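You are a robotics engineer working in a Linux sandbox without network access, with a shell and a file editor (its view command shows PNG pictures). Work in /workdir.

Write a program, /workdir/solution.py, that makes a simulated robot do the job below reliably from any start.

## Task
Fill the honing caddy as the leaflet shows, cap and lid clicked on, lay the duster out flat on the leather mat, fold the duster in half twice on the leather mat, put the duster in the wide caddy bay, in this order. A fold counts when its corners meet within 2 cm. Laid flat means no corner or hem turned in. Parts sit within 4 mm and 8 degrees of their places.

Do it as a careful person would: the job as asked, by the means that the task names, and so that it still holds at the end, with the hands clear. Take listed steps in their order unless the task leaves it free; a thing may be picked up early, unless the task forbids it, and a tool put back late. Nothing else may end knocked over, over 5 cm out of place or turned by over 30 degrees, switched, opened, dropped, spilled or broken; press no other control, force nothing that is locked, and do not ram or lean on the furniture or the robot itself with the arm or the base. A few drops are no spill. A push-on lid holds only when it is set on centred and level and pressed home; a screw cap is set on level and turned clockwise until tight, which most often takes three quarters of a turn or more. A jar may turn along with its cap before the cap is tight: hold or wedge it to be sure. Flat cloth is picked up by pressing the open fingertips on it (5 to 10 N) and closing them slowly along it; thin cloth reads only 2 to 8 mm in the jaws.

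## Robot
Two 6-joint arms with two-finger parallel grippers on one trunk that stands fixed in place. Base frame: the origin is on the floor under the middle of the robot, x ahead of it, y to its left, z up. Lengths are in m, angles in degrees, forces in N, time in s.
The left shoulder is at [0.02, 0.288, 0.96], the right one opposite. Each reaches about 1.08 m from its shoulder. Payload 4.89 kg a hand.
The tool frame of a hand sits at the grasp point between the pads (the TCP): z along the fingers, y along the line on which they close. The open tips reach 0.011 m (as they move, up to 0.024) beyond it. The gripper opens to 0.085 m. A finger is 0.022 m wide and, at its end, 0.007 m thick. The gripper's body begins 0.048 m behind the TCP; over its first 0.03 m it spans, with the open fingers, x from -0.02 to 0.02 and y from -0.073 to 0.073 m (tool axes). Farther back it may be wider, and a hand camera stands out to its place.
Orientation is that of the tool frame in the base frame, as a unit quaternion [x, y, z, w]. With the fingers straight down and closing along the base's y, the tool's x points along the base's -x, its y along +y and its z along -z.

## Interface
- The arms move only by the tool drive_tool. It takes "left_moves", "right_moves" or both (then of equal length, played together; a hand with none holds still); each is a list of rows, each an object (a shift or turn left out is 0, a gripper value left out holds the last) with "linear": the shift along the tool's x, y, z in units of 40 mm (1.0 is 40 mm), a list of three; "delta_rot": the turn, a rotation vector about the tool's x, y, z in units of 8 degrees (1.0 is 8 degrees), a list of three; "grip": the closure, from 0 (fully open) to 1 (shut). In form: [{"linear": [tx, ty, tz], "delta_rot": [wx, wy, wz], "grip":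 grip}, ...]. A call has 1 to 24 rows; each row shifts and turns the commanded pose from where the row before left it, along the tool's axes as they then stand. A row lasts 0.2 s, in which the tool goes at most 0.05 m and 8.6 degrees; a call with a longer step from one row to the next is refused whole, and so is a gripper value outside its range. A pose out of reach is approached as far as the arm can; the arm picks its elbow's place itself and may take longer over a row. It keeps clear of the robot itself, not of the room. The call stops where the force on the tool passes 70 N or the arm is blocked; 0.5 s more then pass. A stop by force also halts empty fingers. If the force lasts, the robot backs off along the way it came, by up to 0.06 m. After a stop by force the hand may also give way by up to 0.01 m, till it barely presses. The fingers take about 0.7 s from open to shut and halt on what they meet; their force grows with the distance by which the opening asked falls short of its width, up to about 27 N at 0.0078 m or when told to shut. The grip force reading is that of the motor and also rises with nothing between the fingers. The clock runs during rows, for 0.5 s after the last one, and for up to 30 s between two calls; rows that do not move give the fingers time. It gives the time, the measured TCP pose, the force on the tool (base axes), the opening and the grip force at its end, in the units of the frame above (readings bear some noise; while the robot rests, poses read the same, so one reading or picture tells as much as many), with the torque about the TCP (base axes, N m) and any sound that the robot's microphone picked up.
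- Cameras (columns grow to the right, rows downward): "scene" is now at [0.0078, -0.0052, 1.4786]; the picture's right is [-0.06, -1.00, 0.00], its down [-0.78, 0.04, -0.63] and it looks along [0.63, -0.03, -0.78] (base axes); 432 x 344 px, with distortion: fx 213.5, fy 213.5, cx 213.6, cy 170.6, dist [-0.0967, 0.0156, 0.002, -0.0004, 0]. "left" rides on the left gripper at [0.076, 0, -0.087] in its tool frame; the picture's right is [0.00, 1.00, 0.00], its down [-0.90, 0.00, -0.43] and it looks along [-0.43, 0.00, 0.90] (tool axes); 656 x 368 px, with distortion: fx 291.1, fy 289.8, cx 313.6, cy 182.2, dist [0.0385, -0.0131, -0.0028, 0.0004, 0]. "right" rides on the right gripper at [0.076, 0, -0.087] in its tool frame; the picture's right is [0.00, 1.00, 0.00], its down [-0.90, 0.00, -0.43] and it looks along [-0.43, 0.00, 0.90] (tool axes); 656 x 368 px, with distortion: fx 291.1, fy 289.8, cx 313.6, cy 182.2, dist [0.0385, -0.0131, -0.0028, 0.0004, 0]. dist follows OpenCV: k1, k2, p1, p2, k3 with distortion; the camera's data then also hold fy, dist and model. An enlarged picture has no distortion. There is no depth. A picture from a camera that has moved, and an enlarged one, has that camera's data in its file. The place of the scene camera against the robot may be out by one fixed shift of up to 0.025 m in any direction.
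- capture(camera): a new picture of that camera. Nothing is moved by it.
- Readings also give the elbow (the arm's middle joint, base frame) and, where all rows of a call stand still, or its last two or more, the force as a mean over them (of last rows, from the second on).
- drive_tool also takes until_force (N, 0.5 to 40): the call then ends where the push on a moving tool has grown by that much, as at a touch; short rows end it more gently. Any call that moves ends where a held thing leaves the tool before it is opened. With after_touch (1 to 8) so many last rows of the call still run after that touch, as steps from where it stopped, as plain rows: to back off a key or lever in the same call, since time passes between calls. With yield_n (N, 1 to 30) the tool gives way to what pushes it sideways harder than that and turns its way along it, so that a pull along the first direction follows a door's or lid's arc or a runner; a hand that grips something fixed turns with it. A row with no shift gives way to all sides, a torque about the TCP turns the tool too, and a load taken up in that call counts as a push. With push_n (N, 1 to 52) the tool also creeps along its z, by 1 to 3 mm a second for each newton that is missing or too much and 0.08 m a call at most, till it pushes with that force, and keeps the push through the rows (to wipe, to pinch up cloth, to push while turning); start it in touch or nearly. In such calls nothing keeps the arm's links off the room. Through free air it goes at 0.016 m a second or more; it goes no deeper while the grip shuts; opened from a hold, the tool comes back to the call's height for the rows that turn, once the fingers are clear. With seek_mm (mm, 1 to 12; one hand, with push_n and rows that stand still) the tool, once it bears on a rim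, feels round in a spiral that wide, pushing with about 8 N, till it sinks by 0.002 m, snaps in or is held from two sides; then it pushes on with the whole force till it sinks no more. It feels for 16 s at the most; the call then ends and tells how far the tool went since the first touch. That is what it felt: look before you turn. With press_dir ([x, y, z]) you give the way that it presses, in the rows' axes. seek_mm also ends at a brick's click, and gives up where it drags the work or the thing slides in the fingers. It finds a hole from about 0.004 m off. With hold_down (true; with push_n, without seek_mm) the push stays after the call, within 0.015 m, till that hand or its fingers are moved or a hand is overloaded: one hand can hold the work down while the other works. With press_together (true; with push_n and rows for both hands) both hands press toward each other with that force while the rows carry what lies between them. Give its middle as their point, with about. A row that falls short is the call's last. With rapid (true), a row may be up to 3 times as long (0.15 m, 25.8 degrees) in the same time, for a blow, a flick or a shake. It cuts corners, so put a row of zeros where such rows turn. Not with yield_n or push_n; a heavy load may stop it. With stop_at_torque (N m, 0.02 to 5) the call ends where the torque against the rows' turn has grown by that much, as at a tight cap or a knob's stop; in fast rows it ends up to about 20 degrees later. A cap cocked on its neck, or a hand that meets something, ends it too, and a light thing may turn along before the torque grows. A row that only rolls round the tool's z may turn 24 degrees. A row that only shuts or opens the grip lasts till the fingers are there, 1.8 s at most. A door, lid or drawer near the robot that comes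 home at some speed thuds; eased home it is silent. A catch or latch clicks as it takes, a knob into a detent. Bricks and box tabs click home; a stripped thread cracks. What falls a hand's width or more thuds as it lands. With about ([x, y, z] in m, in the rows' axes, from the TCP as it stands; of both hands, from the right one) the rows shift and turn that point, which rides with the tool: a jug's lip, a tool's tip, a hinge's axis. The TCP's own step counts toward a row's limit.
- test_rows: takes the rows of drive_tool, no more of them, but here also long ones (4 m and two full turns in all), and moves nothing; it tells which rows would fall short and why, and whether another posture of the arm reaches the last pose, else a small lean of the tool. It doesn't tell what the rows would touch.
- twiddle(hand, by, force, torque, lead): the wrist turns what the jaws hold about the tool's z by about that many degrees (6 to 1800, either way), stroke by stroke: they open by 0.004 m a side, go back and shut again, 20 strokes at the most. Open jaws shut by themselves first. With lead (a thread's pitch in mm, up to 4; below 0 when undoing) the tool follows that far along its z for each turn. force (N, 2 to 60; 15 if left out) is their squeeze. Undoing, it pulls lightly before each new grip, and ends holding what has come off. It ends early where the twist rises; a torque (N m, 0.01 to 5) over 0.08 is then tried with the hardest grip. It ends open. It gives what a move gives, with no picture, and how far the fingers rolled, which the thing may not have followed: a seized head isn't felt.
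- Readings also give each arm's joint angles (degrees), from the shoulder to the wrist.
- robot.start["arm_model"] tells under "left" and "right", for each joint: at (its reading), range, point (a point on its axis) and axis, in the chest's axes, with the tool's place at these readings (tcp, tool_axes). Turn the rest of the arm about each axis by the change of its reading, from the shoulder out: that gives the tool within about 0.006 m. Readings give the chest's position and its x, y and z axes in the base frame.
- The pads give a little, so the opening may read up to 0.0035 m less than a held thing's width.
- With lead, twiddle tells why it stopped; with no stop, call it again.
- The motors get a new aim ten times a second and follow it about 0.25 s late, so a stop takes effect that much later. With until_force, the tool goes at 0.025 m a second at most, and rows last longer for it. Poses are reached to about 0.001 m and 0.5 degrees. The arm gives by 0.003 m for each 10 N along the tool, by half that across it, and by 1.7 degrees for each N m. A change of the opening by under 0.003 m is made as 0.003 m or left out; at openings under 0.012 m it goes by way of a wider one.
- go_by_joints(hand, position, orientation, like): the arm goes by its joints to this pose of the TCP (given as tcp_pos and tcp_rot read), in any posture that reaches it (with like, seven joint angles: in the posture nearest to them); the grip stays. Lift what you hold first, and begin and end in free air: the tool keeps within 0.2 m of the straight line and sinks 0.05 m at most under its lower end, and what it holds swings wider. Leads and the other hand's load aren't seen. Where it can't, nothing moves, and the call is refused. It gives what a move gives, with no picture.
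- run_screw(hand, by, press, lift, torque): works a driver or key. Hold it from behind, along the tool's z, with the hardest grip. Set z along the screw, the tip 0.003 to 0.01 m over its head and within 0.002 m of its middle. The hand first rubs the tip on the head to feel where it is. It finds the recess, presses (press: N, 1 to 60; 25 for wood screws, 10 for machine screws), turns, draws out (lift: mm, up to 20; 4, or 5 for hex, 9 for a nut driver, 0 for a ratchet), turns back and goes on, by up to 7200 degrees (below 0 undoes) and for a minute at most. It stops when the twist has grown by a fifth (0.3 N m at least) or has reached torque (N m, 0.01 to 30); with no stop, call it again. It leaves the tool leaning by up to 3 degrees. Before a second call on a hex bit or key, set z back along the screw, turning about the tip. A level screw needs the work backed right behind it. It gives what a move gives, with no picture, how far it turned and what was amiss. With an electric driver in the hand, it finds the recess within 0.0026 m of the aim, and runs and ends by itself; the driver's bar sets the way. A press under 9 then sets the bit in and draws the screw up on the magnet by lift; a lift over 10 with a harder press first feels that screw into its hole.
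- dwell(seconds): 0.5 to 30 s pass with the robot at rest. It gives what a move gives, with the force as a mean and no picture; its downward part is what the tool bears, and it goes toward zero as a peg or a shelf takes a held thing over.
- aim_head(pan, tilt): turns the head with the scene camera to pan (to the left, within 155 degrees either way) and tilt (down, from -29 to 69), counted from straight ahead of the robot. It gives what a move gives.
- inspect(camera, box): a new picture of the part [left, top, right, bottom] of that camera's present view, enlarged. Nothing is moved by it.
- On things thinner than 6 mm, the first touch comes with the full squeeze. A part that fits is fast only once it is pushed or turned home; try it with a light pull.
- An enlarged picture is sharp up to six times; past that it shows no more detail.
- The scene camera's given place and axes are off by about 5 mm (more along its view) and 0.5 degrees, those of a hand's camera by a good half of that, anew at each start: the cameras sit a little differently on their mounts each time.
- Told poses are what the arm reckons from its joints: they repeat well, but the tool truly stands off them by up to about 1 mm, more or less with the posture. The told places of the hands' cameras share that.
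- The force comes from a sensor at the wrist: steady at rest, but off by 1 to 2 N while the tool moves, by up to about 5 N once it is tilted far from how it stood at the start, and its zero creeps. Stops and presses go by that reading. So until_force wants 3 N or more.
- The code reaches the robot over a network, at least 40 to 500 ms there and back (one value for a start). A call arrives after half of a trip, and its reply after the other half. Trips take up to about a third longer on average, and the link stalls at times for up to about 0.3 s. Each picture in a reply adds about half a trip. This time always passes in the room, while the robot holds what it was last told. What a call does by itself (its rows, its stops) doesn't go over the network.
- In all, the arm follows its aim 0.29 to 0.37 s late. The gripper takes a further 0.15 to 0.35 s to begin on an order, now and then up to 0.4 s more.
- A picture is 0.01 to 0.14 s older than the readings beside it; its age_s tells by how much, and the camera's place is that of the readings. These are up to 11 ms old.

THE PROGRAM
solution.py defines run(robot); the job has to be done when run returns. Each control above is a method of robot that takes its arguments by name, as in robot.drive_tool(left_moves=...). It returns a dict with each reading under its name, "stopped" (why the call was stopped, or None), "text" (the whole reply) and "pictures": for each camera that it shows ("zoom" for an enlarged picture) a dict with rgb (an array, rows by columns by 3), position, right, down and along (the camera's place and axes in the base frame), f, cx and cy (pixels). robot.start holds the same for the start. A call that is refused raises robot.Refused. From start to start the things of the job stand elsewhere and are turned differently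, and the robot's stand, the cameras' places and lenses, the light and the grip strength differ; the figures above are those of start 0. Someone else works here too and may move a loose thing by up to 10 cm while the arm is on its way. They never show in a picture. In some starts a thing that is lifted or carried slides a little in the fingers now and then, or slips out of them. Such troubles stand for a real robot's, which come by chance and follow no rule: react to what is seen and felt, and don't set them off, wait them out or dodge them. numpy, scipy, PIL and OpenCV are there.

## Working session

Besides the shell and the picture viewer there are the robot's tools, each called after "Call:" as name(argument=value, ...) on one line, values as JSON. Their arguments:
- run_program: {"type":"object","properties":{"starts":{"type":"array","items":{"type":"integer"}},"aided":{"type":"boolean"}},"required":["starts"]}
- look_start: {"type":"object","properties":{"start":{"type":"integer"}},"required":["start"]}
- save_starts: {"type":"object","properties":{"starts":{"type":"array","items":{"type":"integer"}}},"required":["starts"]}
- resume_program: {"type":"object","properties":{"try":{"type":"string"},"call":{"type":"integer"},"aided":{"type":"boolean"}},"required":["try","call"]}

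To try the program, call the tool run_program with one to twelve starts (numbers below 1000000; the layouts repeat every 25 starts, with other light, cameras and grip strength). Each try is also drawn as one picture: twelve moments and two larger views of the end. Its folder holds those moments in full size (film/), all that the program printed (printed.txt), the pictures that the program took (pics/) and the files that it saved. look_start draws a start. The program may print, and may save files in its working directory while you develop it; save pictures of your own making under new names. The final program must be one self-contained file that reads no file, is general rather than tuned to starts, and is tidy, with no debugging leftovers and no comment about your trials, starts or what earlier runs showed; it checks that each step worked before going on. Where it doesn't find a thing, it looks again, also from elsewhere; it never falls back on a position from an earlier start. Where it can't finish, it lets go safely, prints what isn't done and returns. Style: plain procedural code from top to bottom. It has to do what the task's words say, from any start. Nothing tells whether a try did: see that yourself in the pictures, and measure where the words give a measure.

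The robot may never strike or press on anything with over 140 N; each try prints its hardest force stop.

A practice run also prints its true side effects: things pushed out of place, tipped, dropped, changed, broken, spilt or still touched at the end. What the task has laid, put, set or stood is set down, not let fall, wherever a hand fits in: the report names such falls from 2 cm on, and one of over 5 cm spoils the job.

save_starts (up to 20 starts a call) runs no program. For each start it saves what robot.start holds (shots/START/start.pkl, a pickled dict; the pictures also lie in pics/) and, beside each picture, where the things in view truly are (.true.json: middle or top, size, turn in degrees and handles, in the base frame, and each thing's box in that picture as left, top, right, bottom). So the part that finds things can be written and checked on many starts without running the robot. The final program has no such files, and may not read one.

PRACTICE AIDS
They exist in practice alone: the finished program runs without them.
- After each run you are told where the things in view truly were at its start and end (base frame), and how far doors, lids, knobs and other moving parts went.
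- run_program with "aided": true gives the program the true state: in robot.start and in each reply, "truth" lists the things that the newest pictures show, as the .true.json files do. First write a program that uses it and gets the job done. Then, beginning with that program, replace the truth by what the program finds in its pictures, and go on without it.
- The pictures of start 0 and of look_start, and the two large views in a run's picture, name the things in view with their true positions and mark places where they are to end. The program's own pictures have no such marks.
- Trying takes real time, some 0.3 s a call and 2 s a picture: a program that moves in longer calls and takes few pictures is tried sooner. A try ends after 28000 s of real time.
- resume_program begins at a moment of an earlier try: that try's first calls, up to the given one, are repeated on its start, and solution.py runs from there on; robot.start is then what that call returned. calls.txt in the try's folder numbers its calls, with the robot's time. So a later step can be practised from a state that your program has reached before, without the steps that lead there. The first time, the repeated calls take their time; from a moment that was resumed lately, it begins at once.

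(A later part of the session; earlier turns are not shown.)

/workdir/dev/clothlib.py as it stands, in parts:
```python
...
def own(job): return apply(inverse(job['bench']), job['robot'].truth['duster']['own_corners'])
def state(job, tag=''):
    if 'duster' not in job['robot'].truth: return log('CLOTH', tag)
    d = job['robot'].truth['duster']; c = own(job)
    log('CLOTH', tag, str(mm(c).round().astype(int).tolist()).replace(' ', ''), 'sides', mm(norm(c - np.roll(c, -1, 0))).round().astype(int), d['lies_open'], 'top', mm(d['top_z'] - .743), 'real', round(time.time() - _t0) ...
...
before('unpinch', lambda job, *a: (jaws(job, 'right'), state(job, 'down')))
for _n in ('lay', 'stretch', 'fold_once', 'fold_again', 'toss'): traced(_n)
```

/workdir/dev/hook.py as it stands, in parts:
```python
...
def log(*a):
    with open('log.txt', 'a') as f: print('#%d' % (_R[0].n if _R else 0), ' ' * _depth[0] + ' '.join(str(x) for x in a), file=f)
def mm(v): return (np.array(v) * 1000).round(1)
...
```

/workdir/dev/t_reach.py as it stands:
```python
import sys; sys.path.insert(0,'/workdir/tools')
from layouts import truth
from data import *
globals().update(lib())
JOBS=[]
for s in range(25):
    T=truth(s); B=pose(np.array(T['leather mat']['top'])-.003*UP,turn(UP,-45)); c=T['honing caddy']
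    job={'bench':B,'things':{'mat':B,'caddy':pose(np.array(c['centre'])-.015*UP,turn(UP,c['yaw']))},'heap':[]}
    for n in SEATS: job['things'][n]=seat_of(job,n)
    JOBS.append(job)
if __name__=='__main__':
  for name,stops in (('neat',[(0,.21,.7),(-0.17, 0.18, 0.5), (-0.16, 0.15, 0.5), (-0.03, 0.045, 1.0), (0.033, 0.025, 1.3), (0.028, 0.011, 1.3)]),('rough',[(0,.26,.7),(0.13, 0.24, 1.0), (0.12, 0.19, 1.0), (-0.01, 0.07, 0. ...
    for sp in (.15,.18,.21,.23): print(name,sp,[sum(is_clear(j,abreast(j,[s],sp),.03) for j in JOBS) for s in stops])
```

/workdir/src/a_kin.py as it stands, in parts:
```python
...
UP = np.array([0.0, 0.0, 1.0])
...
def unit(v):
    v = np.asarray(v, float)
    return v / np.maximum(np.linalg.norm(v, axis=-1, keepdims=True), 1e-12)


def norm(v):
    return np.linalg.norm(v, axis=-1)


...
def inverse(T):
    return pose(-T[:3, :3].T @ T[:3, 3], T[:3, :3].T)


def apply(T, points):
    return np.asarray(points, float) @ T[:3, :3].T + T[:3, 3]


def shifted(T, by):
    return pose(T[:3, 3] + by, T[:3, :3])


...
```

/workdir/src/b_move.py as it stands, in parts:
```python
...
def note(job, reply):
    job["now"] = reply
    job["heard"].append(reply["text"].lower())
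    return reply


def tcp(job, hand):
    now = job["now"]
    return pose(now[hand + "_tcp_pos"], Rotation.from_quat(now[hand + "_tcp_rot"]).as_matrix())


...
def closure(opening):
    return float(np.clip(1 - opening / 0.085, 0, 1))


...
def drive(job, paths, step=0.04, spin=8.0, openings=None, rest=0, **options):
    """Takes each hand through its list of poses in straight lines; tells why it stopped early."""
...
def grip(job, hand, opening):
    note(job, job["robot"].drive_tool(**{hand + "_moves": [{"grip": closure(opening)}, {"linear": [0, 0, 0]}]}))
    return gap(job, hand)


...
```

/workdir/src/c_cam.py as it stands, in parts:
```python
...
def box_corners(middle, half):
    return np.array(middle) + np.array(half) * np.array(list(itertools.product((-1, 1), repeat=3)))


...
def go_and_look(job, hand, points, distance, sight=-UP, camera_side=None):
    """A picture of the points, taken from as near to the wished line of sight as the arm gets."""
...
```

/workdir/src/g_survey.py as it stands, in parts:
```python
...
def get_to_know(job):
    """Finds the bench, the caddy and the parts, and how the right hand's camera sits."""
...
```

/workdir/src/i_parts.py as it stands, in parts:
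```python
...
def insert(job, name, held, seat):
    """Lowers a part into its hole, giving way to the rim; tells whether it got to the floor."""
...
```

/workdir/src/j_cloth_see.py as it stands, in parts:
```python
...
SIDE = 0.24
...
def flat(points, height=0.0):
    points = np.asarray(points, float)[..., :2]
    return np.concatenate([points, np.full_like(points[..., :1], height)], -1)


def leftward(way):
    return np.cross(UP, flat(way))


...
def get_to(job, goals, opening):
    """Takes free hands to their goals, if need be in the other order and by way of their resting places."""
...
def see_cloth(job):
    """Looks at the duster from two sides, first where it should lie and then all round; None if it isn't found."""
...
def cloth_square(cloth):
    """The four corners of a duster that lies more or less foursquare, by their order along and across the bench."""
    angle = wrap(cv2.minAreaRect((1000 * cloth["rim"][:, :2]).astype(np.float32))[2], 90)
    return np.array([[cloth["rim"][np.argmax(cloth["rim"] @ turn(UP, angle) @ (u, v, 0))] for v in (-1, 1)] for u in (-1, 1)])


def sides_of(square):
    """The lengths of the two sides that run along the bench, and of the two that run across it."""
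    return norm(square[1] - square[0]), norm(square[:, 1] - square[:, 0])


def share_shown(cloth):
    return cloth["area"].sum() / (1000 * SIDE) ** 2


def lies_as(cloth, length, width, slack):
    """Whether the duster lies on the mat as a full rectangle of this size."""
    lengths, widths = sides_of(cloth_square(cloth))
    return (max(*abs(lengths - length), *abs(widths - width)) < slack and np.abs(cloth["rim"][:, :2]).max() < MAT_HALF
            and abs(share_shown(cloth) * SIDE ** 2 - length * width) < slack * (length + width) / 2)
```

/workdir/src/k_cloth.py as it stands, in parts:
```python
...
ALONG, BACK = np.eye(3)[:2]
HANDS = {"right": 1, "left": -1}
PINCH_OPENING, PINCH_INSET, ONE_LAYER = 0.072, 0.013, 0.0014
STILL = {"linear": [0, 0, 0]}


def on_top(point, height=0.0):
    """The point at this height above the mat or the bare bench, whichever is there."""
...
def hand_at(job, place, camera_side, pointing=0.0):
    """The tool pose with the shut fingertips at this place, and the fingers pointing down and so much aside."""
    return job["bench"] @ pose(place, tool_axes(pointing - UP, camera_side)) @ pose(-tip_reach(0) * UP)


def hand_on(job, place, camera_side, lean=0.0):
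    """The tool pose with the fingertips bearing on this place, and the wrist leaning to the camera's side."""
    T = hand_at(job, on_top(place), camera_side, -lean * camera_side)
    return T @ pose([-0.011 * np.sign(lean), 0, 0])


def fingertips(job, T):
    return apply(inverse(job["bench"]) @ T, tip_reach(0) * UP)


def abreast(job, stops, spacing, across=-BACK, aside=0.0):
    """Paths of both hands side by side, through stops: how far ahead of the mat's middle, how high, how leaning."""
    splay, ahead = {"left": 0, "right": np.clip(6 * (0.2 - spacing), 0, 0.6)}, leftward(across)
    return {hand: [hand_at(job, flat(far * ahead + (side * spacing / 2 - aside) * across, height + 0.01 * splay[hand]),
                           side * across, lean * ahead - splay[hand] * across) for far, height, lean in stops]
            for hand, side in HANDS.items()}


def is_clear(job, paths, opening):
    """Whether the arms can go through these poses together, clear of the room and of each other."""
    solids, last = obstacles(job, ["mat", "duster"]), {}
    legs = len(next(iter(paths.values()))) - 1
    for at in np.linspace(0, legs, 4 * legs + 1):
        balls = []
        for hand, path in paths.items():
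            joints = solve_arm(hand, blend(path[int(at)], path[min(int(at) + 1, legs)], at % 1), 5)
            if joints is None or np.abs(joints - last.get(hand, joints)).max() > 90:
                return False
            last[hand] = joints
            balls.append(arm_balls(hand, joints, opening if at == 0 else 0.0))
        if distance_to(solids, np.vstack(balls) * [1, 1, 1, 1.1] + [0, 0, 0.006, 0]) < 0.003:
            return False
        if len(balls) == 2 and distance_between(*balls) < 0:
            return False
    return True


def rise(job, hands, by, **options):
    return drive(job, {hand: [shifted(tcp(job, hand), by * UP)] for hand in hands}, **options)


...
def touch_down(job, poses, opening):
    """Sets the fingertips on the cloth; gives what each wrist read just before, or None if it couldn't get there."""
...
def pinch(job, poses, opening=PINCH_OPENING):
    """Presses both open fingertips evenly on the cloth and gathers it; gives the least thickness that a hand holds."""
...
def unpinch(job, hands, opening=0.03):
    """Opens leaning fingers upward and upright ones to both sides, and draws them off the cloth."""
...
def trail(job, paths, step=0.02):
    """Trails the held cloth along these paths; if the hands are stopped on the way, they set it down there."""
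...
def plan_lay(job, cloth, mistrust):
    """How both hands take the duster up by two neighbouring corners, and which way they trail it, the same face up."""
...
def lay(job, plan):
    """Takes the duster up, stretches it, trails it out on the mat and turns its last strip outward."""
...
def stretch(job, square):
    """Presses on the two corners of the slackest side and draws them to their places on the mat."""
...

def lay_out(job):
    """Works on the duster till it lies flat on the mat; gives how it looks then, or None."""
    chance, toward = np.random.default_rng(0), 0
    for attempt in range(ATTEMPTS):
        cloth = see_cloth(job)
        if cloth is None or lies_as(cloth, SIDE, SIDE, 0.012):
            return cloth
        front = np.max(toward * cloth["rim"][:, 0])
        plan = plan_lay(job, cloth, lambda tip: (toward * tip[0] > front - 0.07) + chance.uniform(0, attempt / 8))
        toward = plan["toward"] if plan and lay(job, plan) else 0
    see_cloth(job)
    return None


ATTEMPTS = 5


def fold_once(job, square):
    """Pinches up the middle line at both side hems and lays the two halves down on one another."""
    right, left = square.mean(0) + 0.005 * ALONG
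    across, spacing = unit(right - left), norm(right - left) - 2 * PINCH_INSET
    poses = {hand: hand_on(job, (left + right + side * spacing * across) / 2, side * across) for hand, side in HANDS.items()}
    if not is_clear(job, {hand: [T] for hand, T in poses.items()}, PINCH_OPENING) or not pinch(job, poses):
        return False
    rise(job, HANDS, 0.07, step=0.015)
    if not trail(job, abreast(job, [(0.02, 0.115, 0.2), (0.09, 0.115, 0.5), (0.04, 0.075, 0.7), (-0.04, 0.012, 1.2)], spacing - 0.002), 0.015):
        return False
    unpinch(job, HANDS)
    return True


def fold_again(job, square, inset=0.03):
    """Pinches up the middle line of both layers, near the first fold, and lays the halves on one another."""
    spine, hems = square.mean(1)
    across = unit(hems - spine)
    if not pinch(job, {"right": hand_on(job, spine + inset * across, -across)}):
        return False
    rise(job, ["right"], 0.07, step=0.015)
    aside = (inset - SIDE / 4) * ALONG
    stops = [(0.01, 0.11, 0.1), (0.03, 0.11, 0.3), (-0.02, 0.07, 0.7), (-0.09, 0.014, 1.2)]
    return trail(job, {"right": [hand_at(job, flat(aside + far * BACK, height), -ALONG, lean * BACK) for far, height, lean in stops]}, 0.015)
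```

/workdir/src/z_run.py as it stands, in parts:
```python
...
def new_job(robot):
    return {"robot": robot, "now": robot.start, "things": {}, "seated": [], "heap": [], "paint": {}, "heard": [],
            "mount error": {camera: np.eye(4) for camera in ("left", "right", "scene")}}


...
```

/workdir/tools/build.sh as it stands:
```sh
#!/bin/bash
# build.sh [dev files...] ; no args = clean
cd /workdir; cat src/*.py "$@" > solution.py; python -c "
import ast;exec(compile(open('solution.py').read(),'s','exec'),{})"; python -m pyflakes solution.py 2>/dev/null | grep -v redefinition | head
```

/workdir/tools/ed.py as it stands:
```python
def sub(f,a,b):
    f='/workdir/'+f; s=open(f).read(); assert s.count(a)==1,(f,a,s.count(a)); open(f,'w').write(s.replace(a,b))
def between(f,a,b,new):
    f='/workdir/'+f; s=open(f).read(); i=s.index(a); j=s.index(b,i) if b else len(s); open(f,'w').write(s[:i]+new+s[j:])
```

View /workdir/pics/m1.png

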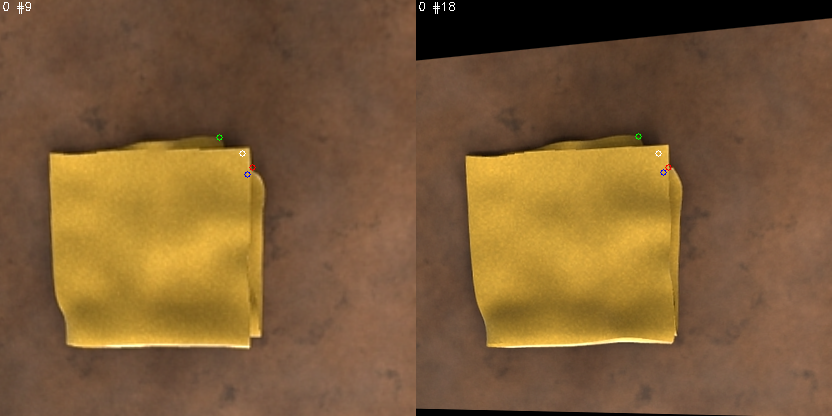

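```bash
cd /workdir && python - <<'E'
import sys; sys.path.insert(0,'tools')
from ed import *
between('src/k_cloth.py','def lay_out(job):',None,'''def lay_out(job):
    """Works on the duster till it lies flat on the mat; gives how it looks then, or None."""
    chance, toward, stretches = np.random.default_rng(0), 0, 0
    for attempt in range(ATTEMPTS):
        cloth = see_cloth(job)
        if cloth is None or lies_as(cloth, SIDE, SIDE, 0.006 + 0.002 * stretches):
            return cloth
        square = cloth_square(cloth)
        if stretches < 3 and share_shown(cloth) > 0.8 and np.min(sides_of(square)) > 0.18 and stretch(job, square):
            stretches += 1
            continue
        front = np.max(toward * cloth["rim"][:, 0])
        plan = plan_lay(job, cloth, lambda tip: (toward * tip[0] > front - 0.07) + chance.uniform(0, attempt / 8))
        toward, stretches = plan["toward"] if plan and lay(job, plan) else 0, 0
    return see_cloth(job)


ATTEMPTS = 9


def fold_once(job, square):
    """Pinches up the middle line at both side hems and lays the two halves down on one another."""
    right, left = square.mean(0)
    across, spacing = unit(right - left), norm(right - left) - 2 * PINCH_INSET
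    poses = {hand: hand_on(job, (left + right + side * spacing * across) / 2, side * across) for hand, side in HANDS.items()}
    if not is_clear(job, {hand: [T] for hand, T in poses.items()}, PINCH_OPENING) or not pinch(job, poses):
        return False
    rise(job, HANDS, 0.07, step=0.015)
    if not trail(job, abreast(job, FOLD_STOPS, spacing - 0.002), 0.015):
        return False
    unpinch(job, HANDS)
    return True


def fold_again(job, cloth):
    """Pinches the first fold's middle and draws it back, so that a ridge of both layers rises for the other hand."""
    square, rim = cloth_square(cloth), cloth["rim"]
    ahead = unit((square[:, 1] - square[:, 0]).sum(0))
    across, middle = -leftward(ahead), square[0].mean(0)
    edge = rim[abs(norm(rim - middle) - PINCH_OPENING / 2 - 0.003) < 0.004]
    middle = middle + (np.mean((edge - middle) @ across) + 0.006) * across
    if not (get_to(job, {"right": shifted(hand_on(job, middle + 0.13 * across, across, 0.3), 0.07 * UP)}, 0.06)
            and pinch(job, {"left": hand_on(job, middle, -across, 0.3)})):
        return False
    middle = fingertips(job, tcp(job, "left"))
    paths = abreast(job, [(middle @ ahead, height, 0) for height in (0.07, 0.007)], 0.09, across, -middle @ across)
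    drive(job, {"left": paths["left"][1:]}, step=0.01)
    drive(job, {"right": paths["right"]}, step=0.02, rest=1)
    note(job, job["robot"].drive_tool(right_moves=[{"grip": closure(width)} for width in (0.05, 0.04, 0.03, 0.02, 0)] + [STILL]))
    rise(job, HANDS, 0.07, step=0.015)
    if not trail(job, abreast(job, FOLD_STOPS, 0.091, ALONG, 0.03), 0.015):
        return False
    unpinch(job, HANDS)
    return True


def draw_top(job, place, by):
    """Presses the shut fingertips on the duster's top layer and draws it along."""
    if not touch_down(job, {"right": hand_on(job, place, -BACK, 0.3)}, 0.0):
        return False
    drive(job, {"right": [shifted(tcp(job, "right"), job["bench"][:3, :3] @ flat(by, -0.0005))]}, step=0.006, push_n=5, rest=1)
    rise(job, ["right"], 0.06)
    return True


def stow(job, cloth):
    """Takes the folded duster by its last fold and trails it into the caddy's wide bay."""
    square, rim = cloth_square(cloth), cloth["rim"]
    along, middle = unit(square[1, 0] - square[0, 0]), square[:, 0].mean(0)
    inward = leftward(along)
    middle = middle + (np.mean((rim[norm(rim - middle) < 0.02] - middle) @ inward) + 0.008) * inward
    if not touch_down(job, {"right": hand_on(job, middle, along)}, 0.06):
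        return False
    step = (0.1 * job["bench"][:3, :3] @ inward @ tcp(job, "right")[:3, :3]).tolist()
    rows = [{"linear": step, "grip": closure(width)} for width in np.minimum(np.linspace(0.068, 0.02, 7), 0.06)]
    note(job, job["robot"].drive_tool(right_moves=[STILL] * 2 + rows + [STILL], push_n=6))
    rise(job, ["right"], 0.004)
    grip(job, "right", 0.0)
    held, caddy = fingertips(job, tcp(job, "right")), inverse(job["bench"]) @ job["things"]["caddy"]
    bay, back = apply(caddy, BAY), caddy[:3, 1] * np.sign(caddy[1, 1])
    path = [hand_at(job, flat(held + far * inward, height), along, lean * inward)
            for far, height, lean in ((0, 0.03, 0.5), (0.02, 0.09, 0.8), (0.03, 0.15, 0.8))]
    path += [hand_at(job, flat(bay + far * back, height), -leftward(back), lean * back)
             for far, height, lean in ((0.03, 0.15, 0.8), (0.045, 0.11, 0.8), (0.01, 0.065, 0.9), (-0.035, 0.022, 1.1))]
    if trail(job, {"right": path}, 0.015):
        unpinch(job, ["right"])
    return True
''')
sub('src/k_cloth.py','STILL = {"linear": [0, 0, 0]}\n','''STILL = {"linear": [0, 0, 0]}
FOLD_STOPS = [(0.02, 0.112, 0.1), (0.13, 0.11, 0.4), (0.11, 0.092, 0.4), (0.06, 0.075, 0.6), (-0.035, 0.012, 1.2)]
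BAY = np.array([-0.074, 0, 0.008])
''')
sub('src/k_cloth.py','''def abreast(job, stops, spacing, across=-BACK, aside=0.0):''','''def abreast(job, stops, spacing, across=-BACK, aside=0.0):''')
between('src/k_cloth.py','    splay, ahead = {"left": 0','def is_clear','''    splay, ahead = np.clip(6 * (0.2 - spacing), 0, 0.6), leftward(across)
    splays = {"left": splay * across[0] / 2, "right": splay * (1 - across[0] / 2)}
    return {hand: [hand_at(job, flat(far * ahead + (side * spacing / 2 - aside) * across, height + 0.01 * splays[hand]),
                           side * across, lean * ahead - side * splays[hand] * np.hypot(1, lean) * across) for far, height, lean in stops]
            for hand, side in HANDS.items()}


''')
E
cat > dev/cloth2.py <<'E'
def xy(job, tag):
    c = own(job)[:, :2]; log('CLOTH XY', tag, mm([norm(c[a] - c[b]) for a, b in ((0, 1), (1, 2), (2, 3), (3, 0), (0, 2), (1, 3))]).round().astype(int))
def side_look(job, points):
    for s in ((-.9, 0, -1),): go_and_look(job, 'right', apply(job['bench'], points), .25, job['bench'][:3, :3] @ s)
def experiment(robot):
    job = new_job(robot); get_to_know(job)
    cloth = lay_out(job)
    if not cloth or share_shown(cloth) < .92: return
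    c = own(job); tops = sorted(np.argsort(c[:, 0])[2:], key=lambda k: c[k, 1]); lows = sorted(np.argsort(c[:, 0])[:2], key=lambda k: c[k, 1]); log('CLOTH layers', tops[0], *lows, tops[1])
    if not fold_once(job, cloth_square(cloth)): return
    cloth = see_cloth(job); xy(job, 'fold1')
    for t, l, s in zip(tops, lows, (1, -1)):
        c = own(job)
        if .008 < c[l, 0] - c[t, 0] < .05: draw_top(job, c[t] + (-.02, .025 * s, 0), (c[l] - c[t]) * (1, 0, 0)); cloth = see_cloth(job); xy(job, 'drawn')
    if not fold_again(job, cloth): return
    cloth = see_cloth(job); xy(job, 'fold2'); side_look(job, cloth['rim']); c = own(job); by = (c[tops[0]] + c[lows[0]]) / 2 - c[tops[1]]
    if .01 < norm(by[:2]) < .04: draw_top(job, c[tops[1]] - (.02, .02, 0), by); cloth = see_cloth(job); xy(job, 'drawn')
    stow(job, cloth)
    for s in (-.2, .2): go_and_look(job, 'right', apply(job['things']['caddy'], box_corners(BAY, (.1, .1, .01))), .3, job['bench'][:3, :3] @ (s, .15, -1))
    state(job, 'end'); xy(job, 'stowed')
E
sed -i "s/'fold_again', 'toss'/'fold_again', 'draw_top'/" dev/clothlib.py
cat > dev/t_r3.py <<'E'
exec(open('/workdir/dev/t_reach.py').read().split("if __name__")[0])
print('f1',[sum(is_clear(j,abreast(j,[s],.21),.03) for j in JOBS) for s in FOLD_STOPS])
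print('f2',[sum(is_clear(j,abreast(j,[s],.09,ALONG,.03),.03) for j in JOBS) for s in [(0,.007,0)]+FOLD_STOPS])
for toward in (1,-1):
  for drop in (.15,.22):
    stops = [(0, drop + 0.04, 0.9)] + [(-0.135 * toward, drop + height, 0.75 - 0.25 * toward) for height in (0.02, -0.01)]
    stops += [(far * toward + (drop - 0.15) * (toward - 1) / 2, height, lean * (0.44 * toward + 0.06)) for far, height, lean in ((-0.025, 0.045, 0.6), (0.016, 0.038, 1), (0, 0.013, 1), (0.003, 0.013, -0.24))]
    for sp in (.12,.16,.21): print(toward,drop,sp,[sum(is_clear(j,abreast(j,[s],sp),.0) for j in JOBS) for s in stops])
E
python dev/t_r3.py; tools/build.sh dev/hook.py dev/clothlib.py dev/cloth2.py
```

```text
f1 [25, 25, 25, 25, 0]
f2 [25, 25, 18, 25, 25, 0]
1 0.15 0.12 [25, 25, 25, 25, 25, 25, 25]
1 0.15 0.16 [25, 25, 25, 25, 25, 25, 25]
1 0.15 0.21 [25, 25, 25, 25, 25, 25, 25]
1 0.22 0.12 [25, 25, 25, 25, 25, 25, 25]
1 0.22 0.16 [25, 25, 25, 25, 25, 25, 25]
1 0.22 0.21 [25, 25, 25, 25, 25, 25, 25]
-1 0.15 0.12 [25, 25, 25, 25, 25, 25, 25]
-1 0.15 0.16 [25, 25, 25, 25, 25, 25, 25]
-1 0.15 0.21 [25, 25, 25, 25, 25, 25, 25]
-1 0.22 0.12 [25, 25, 25, 25, 25, 25, 25]
-1 0.22 0.16 [25, 25, 25, 25, 25, 25, 25]
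-1 0.22 0.21 [25, 25, 25, 25, 25, 25, 25]
```

```bash
cd /workdir && python - <<'E'
import sys; sys.path.insert(0,'tools')
from ed import *
sub('src/k_cloth.py','abreast(job, FOLD_STOPS, 0.091, ALONG, 0.03)','abreast(job, FOLD_STOPS - 0.03 * ALONG, 0.091, ALONG, 0.03)')
sub('dev/t_r3.py','[(0,.007,0)]+FOLD_STOPS','FOLD_STOPS-.03*ALONG')
E
python dev/t_r3.py | head -2; tools/build.sh dev/hook.py dev/clothlib.py dev/cloth2.py
```

```text
f1 [25, 25, 25, 25, 0]
f2 [25, 25, 25, 25, 0]
```

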